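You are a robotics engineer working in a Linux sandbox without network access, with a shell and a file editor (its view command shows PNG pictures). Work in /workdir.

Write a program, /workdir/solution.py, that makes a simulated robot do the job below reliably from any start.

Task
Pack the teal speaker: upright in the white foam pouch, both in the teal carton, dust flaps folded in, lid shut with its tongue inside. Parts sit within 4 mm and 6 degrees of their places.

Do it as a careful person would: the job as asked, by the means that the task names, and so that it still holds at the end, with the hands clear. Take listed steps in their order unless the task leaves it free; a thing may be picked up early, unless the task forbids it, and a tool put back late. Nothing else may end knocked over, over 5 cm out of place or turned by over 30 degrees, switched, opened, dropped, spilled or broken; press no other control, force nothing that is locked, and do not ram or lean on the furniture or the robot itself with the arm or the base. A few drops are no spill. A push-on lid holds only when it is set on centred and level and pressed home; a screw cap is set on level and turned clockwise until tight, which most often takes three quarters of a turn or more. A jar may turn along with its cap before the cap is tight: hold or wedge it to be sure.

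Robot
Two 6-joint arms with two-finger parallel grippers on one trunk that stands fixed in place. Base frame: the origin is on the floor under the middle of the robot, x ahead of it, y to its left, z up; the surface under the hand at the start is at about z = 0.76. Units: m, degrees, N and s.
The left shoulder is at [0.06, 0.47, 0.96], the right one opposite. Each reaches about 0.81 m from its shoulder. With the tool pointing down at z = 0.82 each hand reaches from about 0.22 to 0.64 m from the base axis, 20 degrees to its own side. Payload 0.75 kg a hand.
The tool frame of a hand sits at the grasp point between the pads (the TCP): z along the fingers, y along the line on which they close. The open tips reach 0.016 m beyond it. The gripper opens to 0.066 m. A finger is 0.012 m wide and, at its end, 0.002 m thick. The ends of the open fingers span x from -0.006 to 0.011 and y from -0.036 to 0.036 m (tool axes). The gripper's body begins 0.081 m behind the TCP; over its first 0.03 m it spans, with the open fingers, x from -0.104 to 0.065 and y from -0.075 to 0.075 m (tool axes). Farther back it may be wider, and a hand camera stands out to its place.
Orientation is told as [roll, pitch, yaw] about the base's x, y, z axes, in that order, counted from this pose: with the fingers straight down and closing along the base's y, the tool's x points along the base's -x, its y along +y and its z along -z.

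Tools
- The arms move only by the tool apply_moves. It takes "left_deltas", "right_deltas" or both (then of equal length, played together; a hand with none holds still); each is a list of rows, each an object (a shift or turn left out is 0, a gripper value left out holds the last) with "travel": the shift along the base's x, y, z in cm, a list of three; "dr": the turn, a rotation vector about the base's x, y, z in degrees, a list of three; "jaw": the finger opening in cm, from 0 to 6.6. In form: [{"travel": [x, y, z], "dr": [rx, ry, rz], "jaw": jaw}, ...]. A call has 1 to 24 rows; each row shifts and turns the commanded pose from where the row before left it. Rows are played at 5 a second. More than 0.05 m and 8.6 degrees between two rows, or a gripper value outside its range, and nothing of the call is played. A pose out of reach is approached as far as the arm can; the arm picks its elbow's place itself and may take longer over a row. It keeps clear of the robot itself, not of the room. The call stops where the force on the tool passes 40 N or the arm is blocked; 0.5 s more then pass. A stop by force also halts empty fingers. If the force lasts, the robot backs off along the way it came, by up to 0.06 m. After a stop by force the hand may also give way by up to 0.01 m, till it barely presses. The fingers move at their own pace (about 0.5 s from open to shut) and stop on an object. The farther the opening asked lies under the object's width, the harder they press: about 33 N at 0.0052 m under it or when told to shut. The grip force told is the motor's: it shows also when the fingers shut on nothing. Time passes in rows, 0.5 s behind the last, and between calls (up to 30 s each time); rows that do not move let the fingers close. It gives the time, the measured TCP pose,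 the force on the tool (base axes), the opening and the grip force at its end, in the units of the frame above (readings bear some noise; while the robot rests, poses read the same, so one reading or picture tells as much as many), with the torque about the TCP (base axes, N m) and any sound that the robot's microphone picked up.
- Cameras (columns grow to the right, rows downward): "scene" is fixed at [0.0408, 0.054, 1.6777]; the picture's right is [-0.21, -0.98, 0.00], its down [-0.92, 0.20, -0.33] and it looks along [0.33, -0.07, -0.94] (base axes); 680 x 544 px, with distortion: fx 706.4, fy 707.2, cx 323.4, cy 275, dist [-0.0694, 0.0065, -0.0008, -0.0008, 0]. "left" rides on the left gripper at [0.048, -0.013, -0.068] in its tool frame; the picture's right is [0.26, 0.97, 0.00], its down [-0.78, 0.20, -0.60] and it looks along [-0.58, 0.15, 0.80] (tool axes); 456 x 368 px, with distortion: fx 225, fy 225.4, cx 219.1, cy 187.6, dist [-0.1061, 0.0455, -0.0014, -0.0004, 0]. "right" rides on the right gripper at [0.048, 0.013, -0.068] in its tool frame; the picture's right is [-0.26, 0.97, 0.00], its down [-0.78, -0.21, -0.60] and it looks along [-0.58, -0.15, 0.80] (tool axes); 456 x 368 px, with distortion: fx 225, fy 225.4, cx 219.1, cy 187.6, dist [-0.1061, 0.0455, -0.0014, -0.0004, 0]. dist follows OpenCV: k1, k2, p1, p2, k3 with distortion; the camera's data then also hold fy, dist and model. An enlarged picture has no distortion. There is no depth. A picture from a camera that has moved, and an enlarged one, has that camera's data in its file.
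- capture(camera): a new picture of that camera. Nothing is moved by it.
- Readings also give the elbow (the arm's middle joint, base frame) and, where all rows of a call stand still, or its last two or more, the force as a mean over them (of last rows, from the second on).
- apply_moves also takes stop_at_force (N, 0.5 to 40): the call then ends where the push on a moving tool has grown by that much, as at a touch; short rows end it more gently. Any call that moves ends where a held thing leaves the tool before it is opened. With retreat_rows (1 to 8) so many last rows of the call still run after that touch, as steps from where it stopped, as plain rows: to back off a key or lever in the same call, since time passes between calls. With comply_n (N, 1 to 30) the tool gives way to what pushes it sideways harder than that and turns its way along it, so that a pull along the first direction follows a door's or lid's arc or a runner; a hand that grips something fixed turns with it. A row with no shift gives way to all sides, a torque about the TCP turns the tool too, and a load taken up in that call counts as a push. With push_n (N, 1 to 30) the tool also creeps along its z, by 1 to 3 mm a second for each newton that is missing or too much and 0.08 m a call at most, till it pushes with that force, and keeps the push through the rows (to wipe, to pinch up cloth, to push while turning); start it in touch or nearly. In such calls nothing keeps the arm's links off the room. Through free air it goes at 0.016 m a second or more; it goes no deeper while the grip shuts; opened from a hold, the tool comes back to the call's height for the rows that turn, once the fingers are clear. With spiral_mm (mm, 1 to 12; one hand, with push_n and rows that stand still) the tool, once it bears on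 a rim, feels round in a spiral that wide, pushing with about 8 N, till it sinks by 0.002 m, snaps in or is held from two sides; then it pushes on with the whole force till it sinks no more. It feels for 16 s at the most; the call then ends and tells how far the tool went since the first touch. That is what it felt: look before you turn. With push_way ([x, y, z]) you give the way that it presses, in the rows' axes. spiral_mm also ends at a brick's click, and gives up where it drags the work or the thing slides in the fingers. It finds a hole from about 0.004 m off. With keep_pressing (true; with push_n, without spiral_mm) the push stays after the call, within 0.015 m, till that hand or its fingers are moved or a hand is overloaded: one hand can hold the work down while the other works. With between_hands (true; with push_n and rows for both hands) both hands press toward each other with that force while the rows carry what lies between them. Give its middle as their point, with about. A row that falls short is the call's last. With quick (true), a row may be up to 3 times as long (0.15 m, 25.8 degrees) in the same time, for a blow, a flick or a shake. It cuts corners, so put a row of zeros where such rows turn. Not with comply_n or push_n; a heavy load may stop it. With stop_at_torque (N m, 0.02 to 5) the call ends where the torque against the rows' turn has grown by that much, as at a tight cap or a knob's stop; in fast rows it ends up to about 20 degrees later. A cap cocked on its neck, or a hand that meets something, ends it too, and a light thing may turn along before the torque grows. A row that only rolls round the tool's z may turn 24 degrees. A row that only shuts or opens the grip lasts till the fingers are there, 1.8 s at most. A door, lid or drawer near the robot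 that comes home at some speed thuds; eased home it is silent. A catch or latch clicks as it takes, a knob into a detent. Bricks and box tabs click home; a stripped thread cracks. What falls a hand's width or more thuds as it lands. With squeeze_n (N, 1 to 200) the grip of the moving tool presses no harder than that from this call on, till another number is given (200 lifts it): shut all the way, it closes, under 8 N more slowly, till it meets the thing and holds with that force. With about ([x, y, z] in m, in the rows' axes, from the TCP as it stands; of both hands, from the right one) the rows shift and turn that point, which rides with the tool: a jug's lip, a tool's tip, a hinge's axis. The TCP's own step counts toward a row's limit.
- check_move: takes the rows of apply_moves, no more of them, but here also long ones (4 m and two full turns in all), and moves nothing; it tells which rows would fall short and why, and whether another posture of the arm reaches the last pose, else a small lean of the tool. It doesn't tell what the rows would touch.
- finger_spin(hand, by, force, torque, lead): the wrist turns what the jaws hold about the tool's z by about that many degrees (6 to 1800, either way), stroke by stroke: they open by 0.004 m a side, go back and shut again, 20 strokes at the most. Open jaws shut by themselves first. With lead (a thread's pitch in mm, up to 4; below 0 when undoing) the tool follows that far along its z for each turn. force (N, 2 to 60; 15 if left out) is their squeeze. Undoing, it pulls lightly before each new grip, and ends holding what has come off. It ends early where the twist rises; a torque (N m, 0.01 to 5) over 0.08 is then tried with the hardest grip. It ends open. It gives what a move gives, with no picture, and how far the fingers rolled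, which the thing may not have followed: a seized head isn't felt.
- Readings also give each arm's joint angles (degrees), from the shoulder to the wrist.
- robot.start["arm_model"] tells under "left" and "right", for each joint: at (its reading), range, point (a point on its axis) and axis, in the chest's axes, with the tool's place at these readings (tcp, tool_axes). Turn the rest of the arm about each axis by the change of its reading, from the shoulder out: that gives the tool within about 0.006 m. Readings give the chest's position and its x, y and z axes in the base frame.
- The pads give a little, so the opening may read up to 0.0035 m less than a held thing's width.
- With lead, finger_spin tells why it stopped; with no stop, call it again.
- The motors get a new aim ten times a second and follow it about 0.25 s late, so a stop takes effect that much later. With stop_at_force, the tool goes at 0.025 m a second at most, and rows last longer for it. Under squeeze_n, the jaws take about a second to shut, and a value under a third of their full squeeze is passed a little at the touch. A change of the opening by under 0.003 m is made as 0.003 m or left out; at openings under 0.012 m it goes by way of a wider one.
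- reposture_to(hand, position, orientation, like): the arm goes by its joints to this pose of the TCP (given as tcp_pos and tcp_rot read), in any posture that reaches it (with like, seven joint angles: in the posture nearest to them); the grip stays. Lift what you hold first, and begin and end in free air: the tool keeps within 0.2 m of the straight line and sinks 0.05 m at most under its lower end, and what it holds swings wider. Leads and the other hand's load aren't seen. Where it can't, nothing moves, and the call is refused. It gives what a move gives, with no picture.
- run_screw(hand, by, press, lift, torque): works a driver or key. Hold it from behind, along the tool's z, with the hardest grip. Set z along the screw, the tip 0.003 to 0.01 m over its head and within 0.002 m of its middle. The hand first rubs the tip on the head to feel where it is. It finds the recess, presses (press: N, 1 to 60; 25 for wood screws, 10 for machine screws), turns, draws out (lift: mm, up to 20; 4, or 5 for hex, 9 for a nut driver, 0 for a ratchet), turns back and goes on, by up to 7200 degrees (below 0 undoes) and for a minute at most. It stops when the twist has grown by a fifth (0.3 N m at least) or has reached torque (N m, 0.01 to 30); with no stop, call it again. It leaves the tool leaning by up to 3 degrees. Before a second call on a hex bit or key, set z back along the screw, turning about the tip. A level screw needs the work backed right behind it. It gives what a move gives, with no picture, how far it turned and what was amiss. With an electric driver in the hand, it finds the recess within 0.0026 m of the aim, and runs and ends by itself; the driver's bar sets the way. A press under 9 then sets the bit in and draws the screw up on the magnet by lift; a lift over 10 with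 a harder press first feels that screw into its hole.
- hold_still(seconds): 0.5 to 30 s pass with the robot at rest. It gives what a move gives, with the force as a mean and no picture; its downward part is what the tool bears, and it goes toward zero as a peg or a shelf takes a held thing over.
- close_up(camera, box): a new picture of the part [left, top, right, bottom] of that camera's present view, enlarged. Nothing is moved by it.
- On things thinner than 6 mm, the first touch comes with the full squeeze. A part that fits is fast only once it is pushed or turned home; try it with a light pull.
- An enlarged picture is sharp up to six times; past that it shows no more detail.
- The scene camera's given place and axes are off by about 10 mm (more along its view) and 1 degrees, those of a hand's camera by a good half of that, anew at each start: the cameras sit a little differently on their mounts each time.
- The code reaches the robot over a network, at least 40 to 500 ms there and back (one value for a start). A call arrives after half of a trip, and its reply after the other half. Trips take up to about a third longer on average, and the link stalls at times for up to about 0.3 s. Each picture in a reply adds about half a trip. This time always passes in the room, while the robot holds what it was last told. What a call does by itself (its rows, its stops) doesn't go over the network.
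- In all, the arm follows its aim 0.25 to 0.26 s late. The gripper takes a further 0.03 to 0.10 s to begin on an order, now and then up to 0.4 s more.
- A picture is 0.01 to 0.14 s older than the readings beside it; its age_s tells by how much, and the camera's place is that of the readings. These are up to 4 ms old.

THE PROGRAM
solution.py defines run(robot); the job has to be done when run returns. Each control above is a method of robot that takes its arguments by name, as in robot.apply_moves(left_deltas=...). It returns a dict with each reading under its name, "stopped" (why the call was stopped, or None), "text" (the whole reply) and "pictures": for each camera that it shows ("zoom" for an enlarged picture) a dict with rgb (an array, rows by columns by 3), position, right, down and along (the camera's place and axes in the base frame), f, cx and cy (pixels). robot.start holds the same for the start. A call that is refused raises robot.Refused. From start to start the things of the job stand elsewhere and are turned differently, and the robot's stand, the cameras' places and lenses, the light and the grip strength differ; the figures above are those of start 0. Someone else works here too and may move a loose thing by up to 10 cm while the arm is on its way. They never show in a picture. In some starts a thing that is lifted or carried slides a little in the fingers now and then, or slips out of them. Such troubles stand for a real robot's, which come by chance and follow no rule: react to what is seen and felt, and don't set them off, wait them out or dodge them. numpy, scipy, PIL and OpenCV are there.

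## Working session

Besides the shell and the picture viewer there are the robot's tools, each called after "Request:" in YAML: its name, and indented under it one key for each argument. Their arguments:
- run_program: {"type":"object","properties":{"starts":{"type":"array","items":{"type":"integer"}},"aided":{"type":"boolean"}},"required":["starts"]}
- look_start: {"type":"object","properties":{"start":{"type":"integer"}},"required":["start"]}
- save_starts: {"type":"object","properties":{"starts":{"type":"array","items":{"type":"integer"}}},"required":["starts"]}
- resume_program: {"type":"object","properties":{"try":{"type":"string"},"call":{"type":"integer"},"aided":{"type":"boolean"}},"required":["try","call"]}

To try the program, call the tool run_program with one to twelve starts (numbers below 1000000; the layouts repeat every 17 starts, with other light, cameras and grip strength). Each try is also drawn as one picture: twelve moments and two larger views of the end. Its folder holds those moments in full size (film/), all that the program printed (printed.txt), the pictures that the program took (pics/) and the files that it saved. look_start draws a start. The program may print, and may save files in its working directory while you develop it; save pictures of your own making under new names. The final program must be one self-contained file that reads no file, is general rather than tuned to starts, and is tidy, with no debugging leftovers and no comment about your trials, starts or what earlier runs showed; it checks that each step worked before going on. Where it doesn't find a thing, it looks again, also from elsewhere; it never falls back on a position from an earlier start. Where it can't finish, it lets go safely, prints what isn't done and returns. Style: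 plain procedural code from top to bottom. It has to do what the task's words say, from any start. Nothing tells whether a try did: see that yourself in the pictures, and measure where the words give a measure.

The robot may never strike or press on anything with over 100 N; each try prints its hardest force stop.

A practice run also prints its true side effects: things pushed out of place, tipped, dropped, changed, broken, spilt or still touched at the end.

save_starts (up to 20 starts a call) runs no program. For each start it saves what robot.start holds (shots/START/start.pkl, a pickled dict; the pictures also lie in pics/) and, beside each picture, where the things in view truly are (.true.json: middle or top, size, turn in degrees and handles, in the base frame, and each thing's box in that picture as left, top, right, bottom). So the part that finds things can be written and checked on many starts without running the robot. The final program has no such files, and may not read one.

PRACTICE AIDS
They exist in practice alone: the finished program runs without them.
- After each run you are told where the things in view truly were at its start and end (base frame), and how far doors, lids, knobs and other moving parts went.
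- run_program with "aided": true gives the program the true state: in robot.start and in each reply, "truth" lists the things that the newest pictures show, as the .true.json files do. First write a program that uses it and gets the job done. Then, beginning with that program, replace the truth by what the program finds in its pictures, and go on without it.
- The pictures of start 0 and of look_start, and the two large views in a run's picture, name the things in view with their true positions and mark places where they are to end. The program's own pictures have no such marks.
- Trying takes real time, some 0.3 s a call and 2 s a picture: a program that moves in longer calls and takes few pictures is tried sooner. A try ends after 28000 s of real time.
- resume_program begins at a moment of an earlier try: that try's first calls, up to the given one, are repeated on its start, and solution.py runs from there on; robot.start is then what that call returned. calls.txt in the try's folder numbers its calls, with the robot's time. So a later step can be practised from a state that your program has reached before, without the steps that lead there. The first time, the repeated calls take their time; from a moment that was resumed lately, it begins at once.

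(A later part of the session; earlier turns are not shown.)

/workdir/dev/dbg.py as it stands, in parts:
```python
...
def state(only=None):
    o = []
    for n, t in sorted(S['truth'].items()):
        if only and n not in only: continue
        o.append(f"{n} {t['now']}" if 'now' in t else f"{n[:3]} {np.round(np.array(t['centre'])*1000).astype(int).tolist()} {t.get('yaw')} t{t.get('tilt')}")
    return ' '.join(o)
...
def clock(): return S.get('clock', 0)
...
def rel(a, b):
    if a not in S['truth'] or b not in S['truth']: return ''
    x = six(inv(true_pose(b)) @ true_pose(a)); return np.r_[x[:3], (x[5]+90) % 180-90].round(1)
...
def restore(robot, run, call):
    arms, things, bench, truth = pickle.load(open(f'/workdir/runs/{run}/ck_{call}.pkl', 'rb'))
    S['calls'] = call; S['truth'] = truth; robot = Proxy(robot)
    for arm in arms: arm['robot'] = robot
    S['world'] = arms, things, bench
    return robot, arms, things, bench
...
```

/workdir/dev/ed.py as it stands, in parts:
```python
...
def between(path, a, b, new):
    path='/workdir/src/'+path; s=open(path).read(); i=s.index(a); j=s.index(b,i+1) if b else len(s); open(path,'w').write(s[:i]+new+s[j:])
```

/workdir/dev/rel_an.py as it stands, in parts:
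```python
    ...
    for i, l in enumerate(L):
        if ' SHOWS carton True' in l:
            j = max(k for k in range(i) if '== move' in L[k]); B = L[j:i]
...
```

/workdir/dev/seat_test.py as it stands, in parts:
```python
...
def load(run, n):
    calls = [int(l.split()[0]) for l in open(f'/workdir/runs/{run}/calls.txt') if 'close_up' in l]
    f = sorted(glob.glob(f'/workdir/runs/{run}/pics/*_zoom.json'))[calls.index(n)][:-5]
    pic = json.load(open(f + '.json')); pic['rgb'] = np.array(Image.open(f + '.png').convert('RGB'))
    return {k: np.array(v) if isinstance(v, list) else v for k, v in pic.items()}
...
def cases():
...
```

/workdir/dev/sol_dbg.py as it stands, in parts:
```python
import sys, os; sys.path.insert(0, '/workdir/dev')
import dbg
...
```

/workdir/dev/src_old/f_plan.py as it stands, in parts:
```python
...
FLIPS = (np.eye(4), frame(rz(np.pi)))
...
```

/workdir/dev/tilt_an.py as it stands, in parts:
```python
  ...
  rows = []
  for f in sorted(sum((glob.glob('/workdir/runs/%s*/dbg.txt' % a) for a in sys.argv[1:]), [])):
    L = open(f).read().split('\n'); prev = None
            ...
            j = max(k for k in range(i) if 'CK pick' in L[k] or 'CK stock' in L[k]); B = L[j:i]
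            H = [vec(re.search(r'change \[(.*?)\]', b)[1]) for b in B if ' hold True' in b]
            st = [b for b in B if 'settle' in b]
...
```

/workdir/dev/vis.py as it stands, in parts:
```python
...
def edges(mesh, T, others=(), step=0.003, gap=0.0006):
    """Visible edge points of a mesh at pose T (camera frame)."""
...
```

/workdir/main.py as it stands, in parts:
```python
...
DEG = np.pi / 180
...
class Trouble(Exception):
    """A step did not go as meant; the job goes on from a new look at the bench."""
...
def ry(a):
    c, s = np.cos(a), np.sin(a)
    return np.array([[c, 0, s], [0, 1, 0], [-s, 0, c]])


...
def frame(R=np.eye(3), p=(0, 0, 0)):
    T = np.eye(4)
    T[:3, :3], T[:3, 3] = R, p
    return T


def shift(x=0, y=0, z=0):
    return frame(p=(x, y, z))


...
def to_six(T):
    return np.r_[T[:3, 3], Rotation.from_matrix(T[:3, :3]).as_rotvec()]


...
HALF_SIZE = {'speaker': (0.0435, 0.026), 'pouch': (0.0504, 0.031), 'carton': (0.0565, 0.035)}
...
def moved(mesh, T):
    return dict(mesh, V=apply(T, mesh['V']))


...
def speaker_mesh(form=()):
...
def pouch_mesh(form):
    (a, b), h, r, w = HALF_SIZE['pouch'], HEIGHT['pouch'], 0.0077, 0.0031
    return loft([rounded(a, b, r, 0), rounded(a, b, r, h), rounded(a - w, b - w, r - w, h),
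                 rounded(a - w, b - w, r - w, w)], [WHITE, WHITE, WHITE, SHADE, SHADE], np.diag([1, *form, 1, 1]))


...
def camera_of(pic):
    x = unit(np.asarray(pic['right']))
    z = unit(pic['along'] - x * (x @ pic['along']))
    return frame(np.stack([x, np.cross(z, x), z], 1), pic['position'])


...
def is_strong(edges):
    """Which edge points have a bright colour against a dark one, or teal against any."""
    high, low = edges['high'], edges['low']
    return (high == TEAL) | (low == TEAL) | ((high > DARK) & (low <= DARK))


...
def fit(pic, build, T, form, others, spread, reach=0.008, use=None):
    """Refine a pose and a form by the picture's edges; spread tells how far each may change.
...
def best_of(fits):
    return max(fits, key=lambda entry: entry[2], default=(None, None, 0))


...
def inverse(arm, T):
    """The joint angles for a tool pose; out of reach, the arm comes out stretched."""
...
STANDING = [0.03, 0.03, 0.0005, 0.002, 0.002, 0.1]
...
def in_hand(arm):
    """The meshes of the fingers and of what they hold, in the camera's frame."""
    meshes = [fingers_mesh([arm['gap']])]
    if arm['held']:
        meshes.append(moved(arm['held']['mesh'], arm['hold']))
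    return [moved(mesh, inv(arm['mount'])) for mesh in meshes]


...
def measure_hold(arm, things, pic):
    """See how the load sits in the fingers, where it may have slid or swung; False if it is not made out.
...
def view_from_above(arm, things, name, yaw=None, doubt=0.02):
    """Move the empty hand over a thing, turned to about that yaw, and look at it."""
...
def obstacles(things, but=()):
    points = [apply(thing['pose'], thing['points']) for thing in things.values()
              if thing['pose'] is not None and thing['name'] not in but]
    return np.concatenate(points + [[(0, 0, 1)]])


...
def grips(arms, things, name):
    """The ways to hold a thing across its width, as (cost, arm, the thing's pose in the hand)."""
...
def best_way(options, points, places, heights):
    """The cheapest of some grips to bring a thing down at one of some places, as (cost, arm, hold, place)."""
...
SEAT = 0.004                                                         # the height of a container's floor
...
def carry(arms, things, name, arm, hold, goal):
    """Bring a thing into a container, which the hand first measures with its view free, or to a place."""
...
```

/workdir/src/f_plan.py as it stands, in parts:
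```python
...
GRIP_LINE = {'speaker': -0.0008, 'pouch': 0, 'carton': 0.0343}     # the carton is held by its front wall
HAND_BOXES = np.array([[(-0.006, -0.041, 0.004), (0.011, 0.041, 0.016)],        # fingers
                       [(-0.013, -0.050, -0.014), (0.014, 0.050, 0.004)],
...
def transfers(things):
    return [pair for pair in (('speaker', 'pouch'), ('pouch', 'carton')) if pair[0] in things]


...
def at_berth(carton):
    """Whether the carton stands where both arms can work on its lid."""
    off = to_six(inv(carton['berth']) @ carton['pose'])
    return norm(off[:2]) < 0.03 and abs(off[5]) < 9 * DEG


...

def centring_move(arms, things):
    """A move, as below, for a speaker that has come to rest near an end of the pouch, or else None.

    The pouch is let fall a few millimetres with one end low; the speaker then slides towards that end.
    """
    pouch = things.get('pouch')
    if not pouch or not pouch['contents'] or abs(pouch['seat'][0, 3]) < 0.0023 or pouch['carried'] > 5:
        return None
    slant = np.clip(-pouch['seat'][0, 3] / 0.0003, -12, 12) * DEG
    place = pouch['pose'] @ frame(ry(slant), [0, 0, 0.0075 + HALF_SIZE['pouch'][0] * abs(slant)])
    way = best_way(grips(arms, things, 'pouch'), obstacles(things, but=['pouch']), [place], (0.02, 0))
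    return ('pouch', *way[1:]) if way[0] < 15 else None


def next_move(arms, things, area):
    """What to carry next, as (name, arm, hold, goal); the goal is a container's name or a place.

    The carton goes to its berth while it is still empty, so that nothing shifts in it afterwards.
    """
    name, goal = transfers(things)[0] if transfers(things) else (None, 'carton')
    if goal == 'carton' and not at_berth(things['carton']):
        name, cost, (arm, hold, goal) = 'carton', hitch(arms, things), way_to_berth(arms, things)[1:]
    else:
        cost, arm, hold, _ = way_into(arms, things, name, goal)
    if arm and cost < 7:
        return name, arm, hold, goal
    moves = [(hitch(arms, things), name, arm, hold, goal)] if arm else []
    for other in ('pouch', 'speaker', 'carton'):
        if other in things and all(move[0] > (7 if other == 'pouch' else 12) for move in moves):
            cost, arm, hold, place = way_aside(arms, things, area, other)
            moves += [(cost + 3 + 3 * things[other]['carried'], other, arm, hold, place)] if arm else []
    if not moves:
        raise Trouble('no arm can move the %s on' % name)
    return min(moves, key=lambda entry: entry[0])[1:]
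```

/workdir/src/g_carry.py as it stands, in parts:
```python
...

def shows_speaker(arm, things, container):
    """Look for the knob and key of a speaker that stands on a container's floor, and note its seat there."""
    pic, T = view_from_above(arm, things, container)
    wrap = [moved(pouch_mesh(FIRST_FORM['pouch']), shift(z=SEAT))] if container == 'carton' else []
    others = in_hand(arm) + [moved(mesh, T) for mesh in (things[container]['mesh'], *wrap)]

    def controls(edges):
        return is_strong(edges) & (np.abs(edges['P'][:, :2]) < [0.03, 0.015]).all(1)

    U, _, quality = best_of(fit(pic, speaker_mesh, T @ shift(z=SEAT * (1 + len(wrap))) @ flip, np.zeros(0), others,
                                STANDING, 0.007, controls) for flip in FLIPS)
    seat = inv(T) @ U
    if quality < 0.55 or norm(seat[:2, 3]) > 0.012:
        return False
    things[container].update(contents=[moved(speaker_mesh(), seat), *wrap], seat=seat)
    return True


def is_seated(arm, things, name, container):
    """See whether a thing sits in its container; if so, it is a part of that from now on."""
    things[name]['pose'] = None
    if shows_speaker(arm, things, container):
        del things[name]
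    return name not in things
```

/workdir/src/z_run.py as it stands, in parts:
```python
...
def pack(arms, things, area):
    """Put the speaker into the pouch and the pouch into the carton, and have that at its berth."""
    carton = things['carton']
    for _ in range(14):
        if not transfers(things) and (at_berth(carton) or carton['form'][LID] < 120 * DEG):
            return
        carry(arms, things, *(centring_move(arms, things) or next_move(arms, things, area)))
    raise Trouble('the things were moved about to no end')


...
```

```bash
cd /workdir; cat src/c_vision.py
```

```text
# ---------------------------------------------------------------- vision
# Poses and meshes in this part are in the camera's frame.

def camera_of(pic):
    x = unit(np.asarray(pic['right']))
    z = unit(pic['along'] - x * (x @ pic['along']))
    return frame(np.stack([x, np.cross(z, x), z], 1), pic['position'])


def pixels(pic, P):
    z = np.maximum(P[..., 2], 1e-3)
    x, y = P[..., 0] / z, P[..., 1] / z
    if 'dist' in pic:
        k1, k2, p1, p2, k3 = pic['dist']
        r2 = np.minimum(x * x + y * y, 3)
        g = 1 + r2 * (k1 + r2 * (k2 + r2 * k3))
        x, y = (x * g + 2 * p1 * x * y + p2 * (r2 + 2 * x * x),
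                y * g + p1 * (r2 + 2 * y * y) + 2 * p2 * x * y)
    return np.stack([pic['f'] * x + pic['cx'], pic.get('fy', pic['f']) * y + pic['cy']], -1)


def in_view(pic, uv, margin=4):
    return ((uv > margin) & (uv < np.array(pic['rgb'].shape[1::-1]) - 1 - margin)).all(-1)


def channels(pic):
    """Whiteness, tealness and log brightness of a picture."""
    if 'channels' not in pic:
        rgb = cv2.GaussianBlur(pic['rgb'].astype(np.float32), (0, 0), 0.8) / 255
        teal = np.clip(rgb[..., 1:].min(2) - rgb[..., 0], 0, 1) * 1.6
        pic['channels'] = np.stack([rgb.min(2), teal, np.log(rgb.mean(2) + 0.1)], -1)
    return pic['channels']


def sample(image, uv):
    rows = np.float32(uv).reshape(-1, uv.shape[-2], 2)
    values = [cv2.remap(image, part, None, cv2.INTER_LINEAR, borderMode=cv2.BORDER_REPLICATE)
              for part in np.array_split(rows, 1 + len(rows) // 30000)]
    return np.concatenate(values).reshape(uv.shape[:-1] + image.shape[2:])


def first_hit(mesh, rays):
    """How far along each ray the mesh is met (in ray lengths), its colour there and the triangle."""
    corners = mesh['V'][mesh['F']]
    volume = np.linalg.det(corners)
    front = volume < 0
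    corners = corners[front]
    a, b, c = (np.float32(rays) @ np.float32(np.cross(corners[:, i], corners[:, i - 1]).T) for i in range(3))
    nearness = np.where((a >= 0) & (b >= 0) & (c >= 0), (a + b + c) / -volume[front], 0)
    best, face = nearness.max(1), np.flatnonzero(front)[nearness.argmax(1)]
    return 1 / np.maximum(best, 1e-6), np.where(best > 0, mesh['C'][face], NOTHING), face


def pick_rows(table, keep):
    return {key: column[keep] for key, column in table.items()}


def outline(mesh, T, others=(), step=0.003):
    """The visible edge points P of a mesh at pose T, in the mesh's own frame.

    Each lies at the share u between two vertices. The normal N points from the colour 'low' to
    the colour 'high'.
    """
    mesh = moved(mesh, T)
    V, E, C = mesh['V'], mesh['E'], mesh['C']
    front = np.linalg.det(V[mesh['F']]) < 0
    one, two = front[E[:, 2]], front[E[:, 3]]
    E = E[(one != two) | (one & two & (C[E[:, 2]] != C[E[:, 3]]))]
    start, span = V[E[:, 0]], V[E[:, 1]] - V[E[:, 0]]
    count = np.round(norm(np.cross(unit(start), span), axis=1) / step + 0.15).astype(int)
    k = np.repeat(np.arange(len(E)), count)
    u = (np.concatenate([np.arange(n) for n in count]) + 0.5) / count[k]
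    P = start[k] + u[:, None] * span[k]
    N = unit(np.cross(P, span[k]))
    rays = np.concatenate([P + 0.0006 * N, P - 0.0006 * N, P])
    depth, (a, b, _), face = (column.reshape(3, -1) for column in first_hit(join([mesh, *others]), rays))
    hidden = (1 - depth) * norm(P, axis=1)
    keep = (a != b) & (hidden[2] < 0.003) & ((hidden < 0.008) | (face < len(C))).all(0) & (P[:, 2] > 0.02)
    N = np.where((a > b)[:, None], N, -N)
    return pick_rows(dict(P=apply(inv(T), P), N=N @ T[:3, :3], high=np.maximum(a, b), low=np.minimum(a, b),
                          ends=E[k, :2], u=u[:, None]), keep)


def is_bright(edges):
    return edges['high'] > DARK


def is_strong(edges):
    """Which edge points have a bright colour against a dark one, or teal against any."""
    high, low = edges['high'], edges['low']
    return (high == TEAL) | (low == TEAL) | ((high > DARK) & (low <= DARK))


def contrast(edges, rise):
    """The rise across each edge point in the channels that tell its two colours apart."""
    high, low = edges['high'][:, None], edges['low'][:, None]
    return np.select([high == TEAL, low == TEAL, high == DARK],
                     [rise[..., 1], rise[..., 0] - rise[..., 1], np.abs(rise[..., 2])], rise[..., 0])


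def on_screen(pic, T, edges):
    P = apply(T, edges['P'])
    uv = pixels(pic, P)
    along = unit(pixels(pic, P + 1e-4 * np.cross(unit(P), edges['N'] @ T[:3, :3].T)) - uv)
    return uv, np.stack([along[:, 1], -along[:, 0]], 1)


def match_edges(pic, T, edges, reach):
    """For each edge point, the picture's edge within reach pixels: its place, normal and weight."""
    uv, n = on_screen(pic, T, edges)
    each = np.arange(len(uv))
    s = np.arange(-int(reach) - 3.0, int(reach) + 4)
    line = uv[:, None] + s[None, :, None] * n[:, None]
    profile = sum(sample(channels(pic), line + k * (n[:, None, ::-1] * [1, -1])) for k in (-1.5, 0, 1.5)) / 3
    rise = contrast(edges, profile[:, 2:] - profile[:, :-2])
    peak = (rise[:, 1:-1] >= rise[:, 2:]) & (rise[:, 1:-1] >= rise[:, :-2])
    j = (peak * np.minimum(rise[:, 1:-1], 0.25 + 0.1 * rise[:, 1:-1]) * np.exp(-0.7 * (s[2:-2] / reach) ** 2)).argmax(1)
    a, b, c = (rise[each, j + k] for k in range(3))
    offset = s[j + 2] + np.clip(0.5 * (a - c) / np.minimum(a - 2 * b + c, -1e-6), -0.5, 0.5)
    weight = np.clip((b - 0.015) / 0.08, 0, 1) * peak[each, j] * in_view(pic, uv)
    weight *= np.where((edges['high'] == WHITE) & (edges['low'] == SHADE), 0.5, 1)
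    return uv + offset[:, None] * n, n, weight


def fit(pic, build, T, form, others, spread, reach=0.008, use=None):
    """Refine a pose and a form by the picture's edges; spread tells how far each may change.

    Returns both, and the share of the visible outline that the picture bears out.
    """
    middle = frame(p=build(form)['V'].mean(0))
    before, after, x = T @ middle, inv(middle), np.r_[np.zeros(6), form]
    start, prior = x, np.diag(np.asarray(spread) ** -2.0)
    scale = pic['f'] / norm(before[:3, 3])
    for width in np.geomspace(reach, 0.0008, 7):
        width = max(width * scale, 2.5)
        mesh = build(form)
        edges = outline(mesh, T, others)
        edges = pick_rows(edges, (use or is_bright)(edges))
        if len(edges['P']) < 10:
            return T, form, 0
        goal, n, weight = match_edges(pic, T, edges, width)
        bends = np.zeros((*edges['P'].shape, len(form)))
        for k, change in enumerate(np.eye(len(form))):
            slope = ((build(form + 1e-4 * change)['V'] - mesh['V']) / 1e-4)[edges['ends']]
            bends[..., k] = slope[:, 0] + edges['u'] * (slope[:, 1] - slope[:, 0])

        def miss(x):
            P = apply(before @ from_six(x[:6]) @ after, edges['P'] + bends @ (x[6:] - form))
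            return ((pixels(pic, P) - goal) * n).sum(1)

        for part in (0.6, 0.4, 0.3, 0.25):
            r = miss(x)
            J = np.stack([miss(x + 1e-5 * v) - r for v in np.eye(len(x))], 1) / 1e-5
            w = weight / (1 + (r / (part * width)) ** 2) ** 2 / (0.6 * width) ** 2
            x = x - np.linalg.solve(J.T @ (J * w[:, None]) + prior, J.T @ (w * r) + prior @ (x - start))
        good = (np.abs(miss(x)) < max(1.5, 0.0008 * scale)) & (weight > 0.2)
        T, form = before @ from_six(x[:6]) @ after, x[6:]
    counted = in_view(pic, goal) & (True if use else is_strong(edges))
    return T, form, (good & counted).sum() / max(counted.sum(), 30)


def best_of(fits):
    return max(fits, key=lambda entry: entry[2], default=(None, None, 0))


def support(pic, mesh, T, others, shifts):
    """How well the picture shows each strong edge point in view, from -1 to 1, for each shift."""
    edges = outline(mesh, T, others, step=0.006)
    edges = pick_rows(edges, is_strong(edges))
    if len(edges['P']) < 4:
        return np.zeros((1, len(shifts)))
    across = on_screen(pic, T, edges)[1][:, None] * max(1.5, 0.0025 * pic['f'] / norm(T[:3, 3]))
    uv = pixels(pic, apply(T, edges['P'])[:, None] + shifts)
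    rise = sample(channels(pic), uv + across) - sample(channels(pic), uv - across)
    return np.clip(contrast(edges, rise) / 0.25, -1, 1) * in_view(pic, uv)


def search(pic, mesh, T, shifts, yaws, others=()):
    """The best of some shifts and turns about the pose T, as (score, pose)."""
    found = []
    for yaw in yaws:
        score = support(pic, mesh, T @ frame(rz(yaw)), others, shifts @ T[:3, :3].T).mean(0)
        found.append((score.max(), T @ frame(rz(yaw), shifts[score.argmax()])))
    return max(found, key=lambda entry: entry[0])


def search_folds(pic, T, folds, others):
    """Try all angles of each of the carton's folds in turn for the best match of teal and white.

    White does not speak for a dust flap, as the pale floor may lie behind it.
    """
    rays = apply(T, [0, -0.02, HEIGHT['carton']]) + grid(0.12, 0.003) @ rz(0.3)
    rays = rays[in_view(pic, pixels(pic, rays))]
    white, teal, _ = sample(channels(pic), pixels(pic, rays)[None])[0].T
    teal, white = np.clip((teal - 0.6 * white - 0.1) / 0.1, -1, 1), np.clip((white - 0.35) / 0.1, -1, 1)
    behind, colour_behind, _ = first_hit(join(others), rays)

    def score(trial):
        depth, colour, _ = first_hit(moved(carton_mesh(trial), T), rays)
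        colour = np.where(depth < behind, colour, colour_behind)
        gain = np.minimum(white, 0 if part in FLAPS else 1)[colour == WHITE].sum() + teal[colour == TEAL].sum()
        return gain - 20 * min(norm(trial - folds), 0.5)

    for part in (LID, *FLAPS, TONGUE, LID):
        trials = np.tile(folds, (33, 1))
        trials[:, part] = np.linspace(0, OPEN_FOLDS[part] + 12 * DEG, len(trials))
        folds = max([folds, *trials], key=score)
    return folds


def grid(span, step, axes=2):
    line = np.arange(-span, span + step / 2, step)
    return np.stack(np.meshgrid(line, line, line if axes == 3 else 0), -1).reshape(-1, 3)


def enlarge(robot, name, lens, points, margin=6):
    """An enlarged picture round some points, or None if they are out of the camera's view."""
    size = np.array(lens['rgb'].shape[1::-1])
    uv = pixels(lens, points)
    low, high = np.maximum(uv.min(0) - margin, 0), np.minimum(uv.max(0) + margin, size)
    if (high - low).min() < 20:
        return None
    return robot.close_up(camera=name, box=[int(v) for v in (*low, *high)])['pictures']['zoom']


def padded(mesh, pad):
    """The corners of a box round the mesh."""
    return np.array(list(itertools.product(*zip(mesh['V'].min(0) - pad, mesh['V'].max(0) + pad))))
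```

```bash
cd /workdir; cat > dev/inhand_an.py <<'EOF'
import sys, glob, re, pickle; sys.path.insert(0, '/workdir'); sys.path.insert(0, '/workdir/dev')
from seat_test import *
np.set_printoptions(precision=1, suppress=True, linewidth=200)
six = lambda T: np.r_[to_six(T)[:3]*1000, to_six(T)[3:]/DEG]
for f in sorted(sum((glob.glob('/workdir/runs/%s*/dbg.txt' % a) for a in sys.argv[1:]), [])):
    run = f.split('/')[-2]; L = open(f).read().split('\n')
    I = [i for i, l in enumerate(L) if 'SHOWS carton True' in l]
    if not I: continue
    i = I[0]; j = max(k for k in range(i) if 'CK pick' in L[k])
    num = lambda l: int(l[1:l.index(']')])
    arms, things, bench, truth = pickle.load(open(f'/workdir/runs/{run}/ck_{num(L[j])}.pkl', 'rb'))
    arm = [a for a in arms if a['held']][0]; out = []
    for n in [num(l) for l in L[j:i] if ' hold True' in l]:
        pic = load(run, n); arm['q'] = inverse(arm, camera_of(pic) @ inv(arm['given']))
        ok = measure_hold(arm, {}, pic); T = inv(arm['mount']) @ arm['hold']
        def controls(edges): return is_strong(edges) & (np.abs(edges['P'][:, :2]) < [0.03, 0.015]).all(1)
        U, _, q = fit(pic, speaker_mesh, T @ things['pouch']['seat'], np.zeros(0), in_hand(arm), [0.01, 0.01, 0.0005, 0.002, 0.002, 0.05], 0.004, controls)
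        out.append(f"{six(inv(T) @ U)[:2]} q{q:.2f}")
    print(run[1:], 'seat', six(things['pouch']['seat'])[:2], *out, '->', L[i].split('true')[1])
EOF
python3 dev/inhand_an.py 057 056 054
```

```text
54_start23 seat [-1.4  0.1] [-1.4  0.2] q1.00 [-1.5  0.2] q1.00 [-1.4  0.2] q1.00 ->  [1.2 1.9 4.  0. ] [-1.3 -2.9  4.   0. ]
54_start24 seat [-1.8  0.2] [-2.1  0.2] q1.00 [-2.1  0.2] q1.00 [-2.4  0.2] q1.00 ->  [-3.   0.3  4.   0. ] [ 1.7 -3.2  4.   0. ]
54_start27 seat [-0.1 -0.2] [-0.7 -0.3] q0.97 [-0.8 -0.3] q0.97 ->  [ 0.9 -1.1  4.  -1. ] [ 0.9 -2.   4.   0. ]
54_start28 seat [1.8 0.2] [1.6 0.2] q1.00 [1.6 0.3] q1.00 ->  [-0.2 -2.   4.   0. ] [3.2 1.7 4.  0. ]
54_start31 seat [0.2 0.2] [0.7 0.2] q0.97 [0.7 0.3] q1.00 ->  [1.1 0.9 4.  0. ] [-0.1 -2.   4.   0. ]
54_start33 seat [1.6 0.1] [1.3 0.2] q1.00 [1.3 0.2] q1.00 [1.3 0.2] q1.00 ->  [-2.   0.1  4.   0. ] [ 0.1  1.   4.  -1. ]
56_start35 seat [-0.9 -0.2] [-1.1 -0.2] q1.00 [-1.  -0.2] q1.00 [-0.9 -0.2] q1.00 ->  [-1.   0.1  4.   0. ] [1.1 0.9 4.  0. ]
56_start36 seat [ 0.9 -0.2] [ 0.1 -0.8] q0.90 [ 1.  -0.3] q0.63 ->  [0.1 2.  4.  0. ] [ 0.9 -2.1  4.   0. ]
56_start37 seat [1.1 0.2] [0.7 0.2] q1.00 [0.8 0.2] q1.00 [0.8 0.2] q1.00 ->  [ 1. -0.  4.  1.] [ 1.  -0.1  4.  -1. ]
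56_start43 seat [-0.6 -0.3] [-0.6 -0.1] q0.92 [-0.7 -0.1] q1.00 [-0.7 -0.1] q0.95 ->  [-0.9  1.1  4.   0. ] [ 0.9 -2.1  4.   0. ]
57_start38 seat [0.3 0.3] [0.6 0.1] q0.97 [0.6 0.1] q1.00 [0.6 0.1] q1.00 ->  [-0.9  1.1  4.   0. ] [-0.8  2.1  4.   0. ]
57_start39 seat [ 0.7 -0.2] [ 0.6 -0.2] q1.00 [ 0.6 -0.1] q1.00 [ 0.5 -0.2] q1.00 ->  [-4.   0.3  4.   0. ] [-0.9  1.1  4.   0. ]
57_start40 seat [1.7 0.2] [2.3 0.2] q1.00 [2.3 0.2] q1.00 [2.4 0.1] q1.00 ->  [ 2.  -0.2  4.   0. ] [ 0.1  1.   4.  -1. ]
57_start41 seat [1.3 0.1] [0.9 0.2] q1.00 [0.8 0.2] q1.00 [0.9 0.1] q1.00 ->  [ 2.9 -1.3  4.   0. ] [ 0.2  2.   4.  -1. ]
57_start44 seat [-0.  -0.2] [-0.6 -0.3] q1.00 [-0.6 -0.3] q1.00 [-0.7 -0.4] q1.00 ->  [0. 0. 4. 1.] [-1.   0.1  4.   0. ]
57_start45 seat [-1.4  0.1] [-1.7  0.2] q1.00 [-1.8  0.2] q1.00 [-1.8  0.2] q1.00 ->  [-1.   0.1  4.   0. ] [0. 0. 4. 0.]
57_start46 seat [-0.5 -0.2] [-0.6 -0.1] q0.97 [-0.6 -0.1] q0.92 [-0.6 -0.2] q0.97 ->  [0. 0. 4. 0.] [-1.   0.1  4.   0. ]
57_start47 seat [ 0.3 -0.2] [ 0.6 -0.1] q0.89 [ 0.8 -0.1] q0.89 ->  [ 1.  -0.1  4.   0. ] [-1.   0.1  4.  -1. ]
57_start48 seat [-0.1  0.3] [0.4 0.2] q0.97 [0.4 0.3] q1.00 [0.4 0.3] q0.97 ->  [0. 0. 4. 0.] [ 2.  -0.1  4.   0. ]
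57_start49 seat [-2.   1.3] [-2.8 -0.2] q1.00 [-2.8 -0.2] q1.00 [-2.7 -0.3] q1.00 ->  [-1.   0.1  4.   0. ] [1.1 0.9 4.  0. ]
```

```bash
cd /workdir; cat dev/sol_dbg.py; cat > dev/exp.py <<'EOF'
import sys; sys.path.insert(0, '/workdir/dev')
import dbg
from dbg import *
def run(robot):
    robot, arms, things, bench = restore(robot, '057_start39', 123)
    carton = things['carton']
    print('start', rel('speaker', 'pouch'), rel('pouch', 'carton'))
    for slant in (6, 10, 10, -10, -10, -6):
        slant *= DEG
        place = carton['pose'] @ frame(ry(slant), [0, 0, 0.0075 + HALF_SIZE['carton'][0] * abs(slant)])
        way = m.best_way(m.grips(arms, things, 'carton'), m.obstacles(things, but=['carton']), [place], (0.02, 0))
        try:
            m.carry(arms, things, 'carton', *way[1:])
        except Trouble as e:
            print('trouble', e); break
        print(round(slant/DEG), round(way[0], 1), rel('speaker', 'pouch'), rel('pouch', 'carton'), state(['carton']), six(carton['seat'])[:2].round(1), clock())
EOF
cp dev/exp.py solution.py
```

```text
import sys, os; sys.path.insert(0, '/workdir/dev')
import dbg
def run(robot):
    dbg.S['limit'] = 700
    try: dbg.m.run(dbg.Proxy(robot))
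    except dbg.TimeUp: print('time up')
    dbg.log('END', dbg.state(), dbg.now())
```

Request:
resume_program:
  try: "057_start39"
  call: 123
  aided: true

```text
start 39: the program ran to its end; ended at 366 s after 97 calls; force stops 0; side effects: none; picture: runs/058_start39/film.png
truly, at the start (base frame, m): teal carton middle [0.398, 0.143, 0.819], turned 32.0 degrees; white foam pouch middle [0.481, -0.149, 0.805], turned -92.0 degrees; teal speaker middle [0.348, -0.042, 0.808], turned 95.0 degrees; right teal dust flap middle [0.342, 0.106, 0.889], turned to 132.0 degrees (shut 0.0, open 90.0); tongue of the teal carton middle [0.44, 0.076, 0.926], turned to 100.0 degrees (shut 90.0, open 0.0); teal carton lid middle [0.429, 0.092, 0.899], turned to 140.1 degrees (shut 0.0, open 90.0); left teal dust flap middle [0.456, 0.177, 0.889], turned to 132.0 degrees (shut 0.0, open 90.0); volume knob middle [0.604, 0.083, 0.85], turned to 60.0 degrees (shut 0.0, open 120.0); power key middle [0.607, 0.056, 0.846], slid to -0.0 (shut 0.0, open 0.002); left dust flap middle [0.673, 0.156, 0.894], turned to 90.0 degrees (shut 0.0, open 90.0); tuck flap middle [0.703, 0.212, 0.952], turned to 12.0 degrees (shut 90.0, open 0.0); right dust flap middle [0.671, 0.268, 0.894], turned to 90.0 degrees (shut 0.0, open 90.0); portable speaker middle [0.605, 0.058, 0.802], turned -86.0 degrees; carton lid middle [0.705, 0.212, 0.911], turned to 90.0 degrees (shut 0.0, open 90.0); carrying strap middle [0.608, 0.014, 0.809], turned to -0.0 degrees (shut 0.0, open 180.0); volume knob middle [0.613, -0.037, 0.85], turned to 60.0 degrees (shut 0.0, open 120.0)
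truly, at the end (base frame, m): teal carton middle [0.355, 0.163, 0.819], turned 3.0 degrees; white foam pouch middle [0.353, 0.161, 0.809], turned 3.0 degrees; teal speaker middle [0.349, 0.161, 0.816], turned 2.0 degrees; right teal dust flap middle [0.288, 0.157, 0.889], turned to 133.6 degrees (shut 0.0, open 90.0); tongue of the teal carton middle [0.36, 0.073, 0.912], turned to 100.4 degrees (shut 90.0, open 0.0); teal carton lid middle [0.359, 0.099, 0.892], turned to 155.7 degrees (shut 0.0, open 90.0); left teal dust flap middle [0.423, 0.164, 0.889], turned to 133.9 degrees (shut 0.0, open 90.0); check scale tare button middle [0.324, -0.435, 0.779], slid to -0.0 (shut 0.0, open 0.002); check scale middle [0.41, -0.38, 0.769], turned -90.0 degrees; volume knob middle [0.604, 0.083, 0.85], turned to 60.0 degrees (shut 0.0, open 120.0); power key middle [0.607, 0.056, 0.846], slid to -0.0 (shut 0.0, open 0.002); left dust flap middle [0.673, 0.156, 0.894], turned to 90.0 degrees (shut 0.0, open 90.0); portable speaker middle [0.605, 0.058, 0.802], turned -86.0 degrees; right dust flap middle [0.671, 0.268, 0.894], turned to 90.0 degrees (shut 0.0, open 90.0); tuck flap middle [0.703, 0.212, 0.952], turned to 12.0 degrees (shut 90.0, open 0.0); carrying strap middle [0.608, 0.014, 0.809], turned to -0.0 degrees (shut 0.0, open 180.0)
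truly, parts that move: right teal dust flap turns from 0 (shut) to 90 (open) degrees: 132 at the start, 132 to 133.7 on the way, 133.6 at the end; tongue of the teal carton turns from 90 (shut) to 0 (open) degrees: 100 at the start, 100 to 100.4 on the way, 100.4 at the end; teal carton lid turns from 0 (shut) to 90 (open) degrees: 140.1 at the start, 140.1 to 155.7 on the way, 155.7 at the end; left teal dust flap turns from 0 (shut) to 90 (open) degrees: 132 at the start, 132 to 133.9 on the way, 133.9 at the end; volume knob turns from 0 (shut) to 120 (open) degrees: 60 at the start, 60 to 60 on the way, 60 at the end; power key slides from 0 (shut) to 2 (open) mm: -0 at the start, -0 to -0 on the way, -0 at the end; left dust flap turns from 0 (shut) to 90 (open) degrees: 90 at the start, 90 to 90 on the way, 90 at the end; tuck flap turns from 90 (shut) to 0 (open) degrees: 12 at the start, 12 to 12 on the way, 12 at the end
start [-4.   0.3  4.   0. ] [-0.9  1.1  4.   0. ]
6 0.4 [-0.1 -1.   4.   1. ] [-0.9  1.1  4.   1. ] car [359, 142, 819] 5.0 t0 [-0.4 -0.8] 249.5
10 0.4 [ 2.9 -1.4  4.   0. ] [ 4.  -0.3  4.   2. ] car [360, 146, 819] 5.0 t0 [ 7.7 -2.5] 273.2
10 0.4 [ 2.  -0.2  4.   1. ] [ 3.  -0.3  4.   2. ] car [363, 149, 819] 5.0 t0 [ 4.2 -2.5] 296.2
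-10 0.6 [ 0. -0.  4. -1.] [ 2.  -0.1  4.   1. ] car [360, 154, 819] 4.0 t0 [ 2.6 -1.8] 318.8
-10 0.5 [-2.   0.2  4.  -3. ] [-0.1 -1.   4.   2. ] car [355, 158, 819] 3.0 t0 [-1.9 -2.1] 342.6
-6 0.5 [-4.   0.2  4.  -1. ] [-2.1 -1.9  4.   0. ] car [355, 163, 819] 3.0 t0 [-5.6 -2.8] 365.5
```

```bash
cd /workdir; cp dev/sol_dbg.py solution.py
cat > dev/rim_test.py <<'EOF'
import sys; sys.path.insert(0, '/workdir'); sys.path.insert(0, '/workdir/dev')
from seat_test import *
import os
np.set_printoptions(precision=1, suppress=True, linewidth=200)
if not os.path.exists('/tmp/rim.pkl'):
    C = [c for c in cases() if c[3] == 'carton']
    for c in C: c[6].pop('channels', None)
    pickle.dump(C, open('/tmp/rim.pkl', 'wb'))
E = []; tiles = []
for run, n, name, container, arm, target, pic, T, q0, true, tp in pickle.load(open('/tmp/rim.pkl', 'rb')):
    seat = target['contents'][0]['V'][:128].mean(0) - speaker_mesh()['V'][:128].mean(0)
    spk = target['contents'][0]
    others = in_hand(arm) + [moved(mesh, T) for mesh in (target['mesh'], spk)]
    out = []
    for use in (lambda e: (e['P'][:, 2] > 0.0895), lambda e: (e['P'][:, 2] > 0.0895) & (np.abs(e['P'][:, :2]) < [0.049, 0.0295]).all(1)):
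        U, f, q = fit(pic, pouch_mesh, T @ shift(seat[0] / 2, seat[1] / 2, SEAT), np.ones(1), others, STANDING + [1e-4], 0.004, use)
        p = (inv(T) @ U)[:2, 3]; out.append(np.r_[(p - tp[:2]) * 1000, q * 10])
    E.append(np.concatenate(out + [(seat[:2] - true[:2]) * 1000]))
    print(run[1:], 'true p', tp[:2] * 1000, *out, 'spk err', (seat[:2] - true[:2]) * 1000)
E = np.array(E); print(E.mean(0), E.std(0))
EOF
python3 dev/rim_test.py 052 053 054 056 057
```

```text
Traceback (most recent call last):
  File "/workdir/dev/rim_test.py", line 6, in <module>
    C = [c for c in cases() if c[3] == 'carton']
                    ~~~~~^^
  File "/workdir/dev/seat_test.py", line 21, in cases
    k = min(c for c in cks if c >= n)
ValueError: min() iterable argument is empty
```

```bash
cd /workdir; sed -i 's/k = min(c for c in cks if c >= n)/k = min([c for c in cks if c >= n] + [9999])/' dev/seat_test.py; python3 dev/rim_test.py 052 053 054 056 057
```

```text
52_start17 true p [-0.8  2.1] [-0.9 -1.4 10. ] [-1.  -1.3 10. ] spk err [ 0.4 -1. ]
52_start18 true p [-0.2 -3. ] [ 0.3 -0.1  9.9] [ 0.2 -0.1  9.9] spk err [ 0.4 -0.6]
52_start19 true p [0. 0.] [-0.1 -1.  10. ] [-0.2 -1.  10. ] spk err [ 0.4 -0.9]
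52_start30 true p [-0.2 -2. ] [-0.3 -0.5  9.3] [-0.3 -0.6 10. ] spk err [-0.2 -1.3]
52_start32 true p [0.1 1. ] [-0.9 -0.6 10. ] [-0.9 -0.6 10. ] spk err [-0.6 -0.4]
53_start20 true p [ 1.  -0.1] [-0.9  0.1 10. ] [-0.9  0.  10. ] spk err [0.1 0.4]
53_start21 true p [-0.2 -2. ] [-0.1 -0.3  9.7] [-0.2 -0.5 10. ] spk err [ 0.  -1.1]
53_start22 true p [1.1 0.9] [-0.2 -1.1 10. ] [-0.2 -1.1 10. ] spk err [-0.2 -0.7]
53_start29 true p [-1.   0.1] [ 0.3 -0.2 10. ] [ 0.2 -0.2 10. ] spk err [ 0.9 -0.8]
53_start30 true p [-0.  0.] [ 0.4 -1.2 10. ] [ 0.3 -1.3 10. ] spk err [ 0.3 -1.2]
53_start32 true p [-1.  2.] [ 0.1 -0.6 10. ] [-0.  -0.6 10. ] spk err [ 0.4 -0.5]
54_start23 true p [-1.3 -2.9] [ 0.6 -0.1  9.2] [ 0.5 -0.1 10. ] spk err [0.2 0.4]
54_start24 true p [ 1.7 -3.2] [-0.4 -0.1  9.9] [-0.5 -0.3 10. ] spk err [ 0.  -0.5]Traceback (most recent call last):
  File "/workdir/dev/rim_test.py", line 11, in <module>
    seat = target['contents'][0]['V'][:128].mean(0) - speaker_mesh()['V'][:128].mean(0)
           ~~~~~~~~~~~~~~~~~~^^^
IndexError: list index out of range
```

```bash
cd /workdir; cat src/h_fold.py; cat dev/ed.py
```

```text
# ---------------------------------------------------------------- shutting the carton
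# The carton stands with its front towards the left arm. The right arm works from behind it.
# Places in this part are in the carton's frame.

LAP = 0.012                      # how far a fingertip reaches past the free edge that it pushes
STROKE_GAP = 0.036
TUCK_LEAN = 28 * DEG             # the back of a finger then stands nearly upright
TUCK_LID = 21 * DEG              # the lid's angle while the tongue is bent in
TUCKED = np.array([0, 0.033, 0.1225])     # the fingertips' place that holds the tongue just inside the wall
BEFORE_LID = np.array([0, 0.065, 0.147])
CLEAR_LID, PRESSED_LID = 26 * DEG, -6 * DEG    # the pushing hand's places on the lid's arc
TONGUE_OUT = 14 * DEG            # a lid that stands higher has its tongue outside
UNFOLDED = 35                    # the tongue's angle in degrees, once its crease is opened


def tips_at(place, point, yaw=0, lean=0):
    """The hand's pose with its fingertips at a point, turned by yaw and leaned to the carton's front."""
    return place @ frame(rx(-lean) @ rz(yaw) @ DOWN, point) @ frame(p=-TIP)


def on_lid(radius, angle, over=0):
    return np.array([0, *LID_HINGE]) + rx(angle) @ [0, radius, over]


def follow(arm, poses, **options):
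    """Pass through some poses, one to a row, while touching the carton."""
    poses = [within_reach(arm, H, TIP, 15 * DEG) for H in poses]
    drive(arm, [joints_for(arm, H) for H in poses], touching=True, **options)


def approach(arm, things, H, away, jaw):
    """Go to the pose H by way of a pose that far away from it."""
    H = within_reach(arm, H, TIP, 15 * DEG)
    travel(arm, things, lifted(arm, shift(*away) @ H, 0), OVER_ALL + np.array([0, 0.03, 0.06]), jaw=jaw)
    move(arm, [H], step=0.02)
    settle(arm, H, TIP, within=0.0025, below=0.003)


def expect(carton, **angles):
    """Note the angles, in degrees, that the folds should have now."""
    folds = carton['form'].copy()
    for part, angle in angles.items():
        folds[{'flaps': list(FLAPS), 'lid': LID, 'tongue': TONGUE}[part]] = angle * DEG
    reshape(carton, folds)
    carton['touches'] += 1


def fold_flap(arm, things, part):
    """Get behind a dust flap with the inside of one finger, lift it over and press it down."""
    carton, end = things['carton'], (1, -1)[part]
    start = max(carton['form'][part] + 3 * DEG, np.pi / 2)
    way = [(FLAP_LENGTH * np.cos(a), FLAP_LENGTH * np.sin(a) - LAP - 0.01 * (a - np.pi / 2))
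           for a in np.arange(start, np.pi / 2, -7.5 * DEG)]
    way += [(FLAP_LENGTH - LAP) * np.array([np.cos(a), np.sin(a)]) for a in np.r_[90:10:-7.5, 9, 5, 2, 0] * DEG]
    way = [(way[0][0] - 0.008, way[0][1]), *way]
    poses = [tips_at(carton['pose'], [end * (FLAP_HINGE[0] - inward - STROKE_GAP / 2), -0.004, FLAP_HINGE[1] + up],
                     -np.pi / 2) for inward, up in way]
    approach(arm, things, poses[0], (0, 0, 0.04), STROKE_GAP)
    follow(arm, poses[1:], rest=3)
    move(arm, [lifted(arm, hand(arm), HEIGHT['carton'] + 0.04)], step=0.015)


def raise_lid(arm, things):
    """Pinch the tongue and swing the lid up by it.

    This also opens the tongue's crease, so that the tongue will press on the front wall and hold the lid.
    """
    carton = things['carton']
    poses = [tips_at(carton['pose'], on_lid(LID_LENGTH, angle), lean=20 * DEG) @ shift(z=-0.0035)
             for angle in np.linspace(carton['form'][LID], 85 * DEG, 15)]
    approach(arm, things, poses[0], -0.035 * poses[0][:3, 2], 0.026)
    set_jaw(arm, 0, squeeze_n=3)
    follow(arm, poses[1:], rest=9)
    set_jaw(arm, 0.05)
    expect(carton, lid=105, tongue=UNFOLDED)
    move(arm, [drawn_back(arm, 0.05)])


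def pusher_pose(place, angle):
    return tips_at(place, on_lid(0.048, angle, 0.005), np.pi / 2, -60 * DEG)


def push_lid(arm, angle):
    """Take the shut fingers along the lid's arc to that angle."""
    angles = np.linspace(arm['at'], angle, int(abs(arm['at'] - angle) / (4 * DEG)) + 2)[1:]
    follow(arm, [pusher_pose(arm['carton'], a) for a in angles])
    arm['at'] = angle


def get_behind_lid(arm, things):
    """Bring the pushing hand to the outside of the lid; it keeps its own measure of the carton."""
    carton = things['carton']
    pose, form = carton['pose'], carton['form']
    view_from_above(arm, things, 'carton', yaw_of(pose) + np.pi / 2, doubt=0.03)
    arm.update(carton=carton['pose'], at=max(form[LID] + 14 * DEG, 45 * DEG))
    approach(arm, things, pusher_pose(arm['carton'], arm['at']), (0, -0.06, 0.025), 0.0)
    carton['pose'] = pose
    reshape(carton, form)


def lower_lid(front, rear, things):
    """Hold both dust flaps down while the lid comes over them; sprung up, they would jam it."""
    def holding(y, rise):
        return tips_at(things['carton']['pose'], [0, y, 0.1205 + rise], -np.pi / 2, 60 * DEG)

    approach(front, things, holding(0.015, 0.032), (0, 0.085, 0.03), WIDE)
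    move(front, [holding(0.015, 0)], step=0.012, touching=True)
    push_lid(rear, 46 * DEG)
    expect(things['carton'], flaps=5, lid=46)
    move(front, [holding(0.05, 0.008), holding(0.08, 0.012), holding(0.11, 0.05)], step=0.015)


def tucking(things, point):
    return tips_at(things['carton']['pose'], point, lean=TUCK_LEAN)


def watch_lid(front, things, doubt=0.006):
    """Look from the tucking hand; returns the lid's angle and the fingertips' place."""
    _, T = look(front, things, 'carton', doubt, [0.01, 0.01, 0.003, 0.01, 0.01, 0.05], least=0.5)
    things['carton']['pose'] = hand(front) @ front['mount'] @ T
    return things['carton']['form'][LID], apply(inv(front['mount'] @ T), TIP)


def bend_tongue(front, rear, things, lid):
    """Bend the tongue in with the back of a finger; returns the lid's angle and the fingertips' place.

    The finger follows the arc of the tongue's edge, which would not slide on it.
    """
    for _ in range(3):
        if not -3.5 * DEG < lid - TUCK_LID < 1.5 * DEG:
            push_lid(rear, rear['at'] - np.clip(lid - TUCK_LID, -5 * DEG, 12 * DEG))
            lid = watch_lid(front, things)[0]
    arc = [on_lid(LID_LENGTH, TUCK_LID) + rx(TUCK_LID - bend) @ [0, TONGUE_LENGTH, 0] - [0, 0, under]
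           for bend, under in np.linspace((25 * DEG, 0.006), (97.5 * DEG, 0.0038), 12)]
    move(front, [tucking(things, arc[0] + [0, 0.008, 0])], step=0.012)
    settle(front, tucking(things, arc[0] + [0, 0.008, 0]), TIP, within=0.0015, below=0.003)
    watch_lid(front, things)
    follow(front, [tucking(things, point) for point in [arc[0] + [0, 0.004, 0], *arc]], rest=1)
    expect(things['carton'], tongue=100)
    return watch_lid(front, things)


def leave_tongue(front, things):
    move(front, [tucking(things, TUCKED + [0, 0.012, 0.002]), tucking(things, BEFORE_LID)], step=0.008)


def tuck_tongue(front, rear, things, lid):
    """Bend the tongue in and lower the lid till the tongue is behind the front wall.

    It is bent no farther and no longer than needed, as it must keep its spring to hold the lid.
    """
    for _ in range(3):
        lid, tips = bend_tongue(front, rear, things, lid)
        if tips[1] < TUCKED[1] + 0.0025:
            break
        leave_tongue(front, things)
        lid = watch_lid(front, things)[0]
    else:
        raise Trouble('the tongue does not bend in')
    for _ in range(3):
        miss = (TUCKED - tips) * [0, 1, 1]
        if miss[1] > -0.0009 and abs(miss[2]) < 0.004:
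            break
        nudge(front, things['carton']['pose'][:3, :3] @ np.clip(miss, -0.002, 0.002))
        lid, tips = watch_lid(front, things)
    for most in (20 * DEG, 5 * DEG):
        push_lid(rear, rear['at'] - min(lid - 8 * DEG, most))
        expect(things['carton'], lid=9)
        lid = watch_lid(front, things)[0]
        if lid < 11.5 * DEG:
            break
    leave_tongue(front, things)


def ease_off(arm):
    """Take the fingers off the lid very slowly; let go briskly, it would follow them up."""
    pressed = apply(hand(arm), TIP)[2]
    for _ in range(10):
        nudge(arm, np.array([0, 0, 0.0045]), rows=24, rest=0)
        if apply(hand(arm), TIP)[2] > pressed + 0.006:
            break
    arm['at'] = 10 * DEG


def shut_lid(front, rear, things):
    """Tuck the tongue in and press the lid home, till it stays shut.

    A lid that does not stay is let spring open and pressed down with the tongue outside, which opens
    the tongue's crease again for the next go.
    """
    carton = things['carton']
    push_lid(rear, CLEAR_LID)
    expect(carton, lid=min(CLEAR_LID, carton['form'][LID]) / DEG)
    travel(front, things, tucking(things, BEFORE_LID), (0.16, OVER_ALL), jaw=0.0, squeeze_n=10)
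    lid = watch_lid(front, things, doubt=0.012)[0]
    if lid > 45 * DEG:
        raise Trouble('the lid does not come down')
    for ajar in (3.5 * DEG, 4 * DEG, 5 * DEG, 6 * DEG):
        if lid > TONGUE_OUT:
            tuck_tongue(front, rear, things, lid)
        push_lid(rear, PRESSED_LID)
        ease_off(rear)
        push_lid(rear, CLEAR_LID)
        expect(carton, lid=0, tongue=88)
        front['robot'].hold_still(seconds=5)
        if watch_lid(front, things)[0] < ajar:
            return
        for angle in (PRESSED_LID, CLEAR_LID) * 2:
            push_lid(rear, angle)
        expect(carton, lid=22, tongue=23)
        lid = watch_lid(front, things)[0]
    raise Trouble('the lid does not stay shut')


def shut_carton(arms, things):
    """Make the folds that are still to be made, and look at the carton after each."""
    (front, rear), carton = arms, things['carton']
    view_from_above(front, things, 'carton', yaw_of(carton['pose']), doubt=0.03)
    for _ in range(3):
        flaps = [part for part in FLAPS if carton['form'][part] > 70 * DEG]
        if not flaps or carton['form'][LID] < 75 * DEG:
            break
        for part in flaps:
            fold_flap(front, things, part)
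        expect(carton, flaps=42)
        view_from_above(front, things, 'carton', yaw_of(carton['pose']) + np.pi / 2)
    else:
        raise Trouble('the dust flaps do not stay folded')
    if carton['form'][LID] > 120 * DEG:
        raise_lid(front, things)
        view_from_above(front, things, 'carton', yaw_of(carton['pose']))
        if carton['form'][LID] > 120 * DEG:
            raise Trouble('the lid was not raised')
    park(front)
    get_behind_lid(rear, things)
    if carton['form'][LID] > 58 * DEG:
        lower_lid(front, rear, things)
    shut_lid(front, rear, things)


def sub(path, old, new, count=1):
    path='/workdir/src/'+path; s=open(path).read(); assert s.count(old)>=1, (path, old); open(path,'w').write(s.replace(old,new,count))
def between(path, a, b, new):
    path='/workdir/src/'+path; s=open(path).read(); i=s.index(a); j=s.index(b,i+1) if b else len(s); open(path,'w').write(s[:i]+new+s[j:])
```

```bash
cd /workdir; python3 - <<'EOF'
import sys; sys.path.insert(0,'dev'); from ed import *
between('g_carry.py', 'def shows_speaker', 'def is_seated', '''def shows_speaker(arm, things, container):
    """Look for the knob and key of a speaker that stands on a container's floor.

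    Notes how far each part in the container sits from the middle of the one round it.
    """
    pic, T = view_from_above(arm, things, container)
    plain, nested = FIRST_FORM['pouch'], container == 'carton'
    wrap = [moved(pouch_mesh(plain), shift(z=SEAT))] * nested
    others = in_hand(arm) + [moved(things[container]['mesh'], T)]

    def controls(edges):
        return is_strong(edges) & (np.abs(edges['P'][:, :2]) < [0.03, 0.015]).all(1)

    def rim(edges):
        return edges['P'][:, 2] > HEIGHT['pouch'] - 0.0005

    U, _, quality = best_of(fit(pic, speaker_mesh, T @ shift(z=SEAT * (1 + nested)) @ flip, np.zeros(0),
                                others + [moved(mesh, T) for mesh in wrap], STANDING, 0.007, controls)
                            for flip in FLIPS)
    places = [(inv(T) @ U)[:2, 3]]
    if quality < 0.55 or norm(places[0]) > 0.012:
        return False
    if nested:
        P = fit(pic, pouch_mesh, T @ shift(*places[0] / 2, SEAT), plain, others + [moved(speaker_mesh(), U)],
                STANDING + FORM_SPREAD['pouch'], 0.004, rim)[0]
        places.insert(0, (inv(T) @ P)[:2, 3])
    things[container].update(contents=[moved(speaker_mesh(), inv(T) @ U), *wrap],
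                             seats=np.diff(places, axis=0, prepend=0))
    return True


''')
between('f_plan.py', 'def centring_move', 'def next_move', '''def centring_move(arms, things):
    """A move, as below, for a container in which a part has come to rest near an end, or else None.

    The container is let fall a few millimetres with one end low; the part then slides towards that end.
    """
    thing = things.get('pouch', things['carton'])
    name, off = thing['name'], max(thing['seats'][:, 0], key=abs) if thing['contents'] else 0
    if abs(off) < OFF_MIDDLE[name] or thing['carried'] > 5:
        return None
    slant = np.clip(-off / SLIDE[name], -12, 12) * DEG
    place = thing['pose'] @ frame(ry(slant), [0, 0, 0.0075 + HALF_SIZE[name][0] * abs(slant)])
    way = best_way(grips(arms, things, name), obstacles(things, but=[name]), [place], (0.02, 0))
    return (name, *way[1:]) if way[0] < 15 else None


''')
sub('f_plan.py', "HAND_BOXES = ", """OFF_MIDDLE = {'pouch': 0.0023, 'carton': 0.0028}                   # a part that sits farther off is centred
SLIDE = {'pouch': 0.0003, 'carton': 0.0007}                        # how far it slides for each degree of slant
HAND_BOXES = """)
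between('z_run.py', "    carton = things['carton']\n    for _ in range(14)", "    raise Trouble('the things were moved", '''    carton = things['carton']
    if carton['contents'] and carton['form'][:3].min() < 120 * DEG:
        return
    for _ in range(18):
        step = centring_move(arms, things)
        if not step and not transfers(things) and at_berth(carton):
            return
        carry(arms, things, *(step or next_move(arms, things, area)))
''')
EOF
sed -n '/^def pack/,$p' src/z_run.py
```

```text
def pack(arms, things, area):
    """Put the speaker into the pouch and the pouch into the carton, and have that at its berth."""
    carton = things['carton']
    if carton['contents'] and carton['form'][:3].min() < 120 * DEG:
        return
    for _ in range(18):
        step = centring_move(arms, things)
        if not step and not transfers(things) and at_berth(carton):
            return
        carry(arms, things, *(step or next_move(arms, things, area)))
    raise Trouble('the things were moved about to no end')


def run(robot):
    arms, things = [new_arm(robot, side) for side in ('left', 'right')], {name: new_thing(name) for name in BUILD}
    bench, done = dict(area=None, error=np.zeros(2)), False
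    for _ in range(8):
        try:
            take_stock(robot, arms, things, bench)
            pack(arms, things, bench['area'])
            for arm in arms[::-1]:
                make_ready(arms, arm, things)
            shut_carton(arms, things)
            done = True
            break
        except (Trouble, robot.Refused) as trouble:
            print('Going on from a new look:', trouble)
    try:
        withdraw(arms)
        empty_hands(arms, things, bench['area'])
        withdraw(arms)
    except (Trouble, robot.Refused) as trouble:
        print('The hands are not clear:', trouble)
    if not done:
        undone = ['the %s is not in the %s' % pair for pair in transfers(things)]
        print('Not done: ' + ', '.join(undone + ['the carton is not shut']))
```

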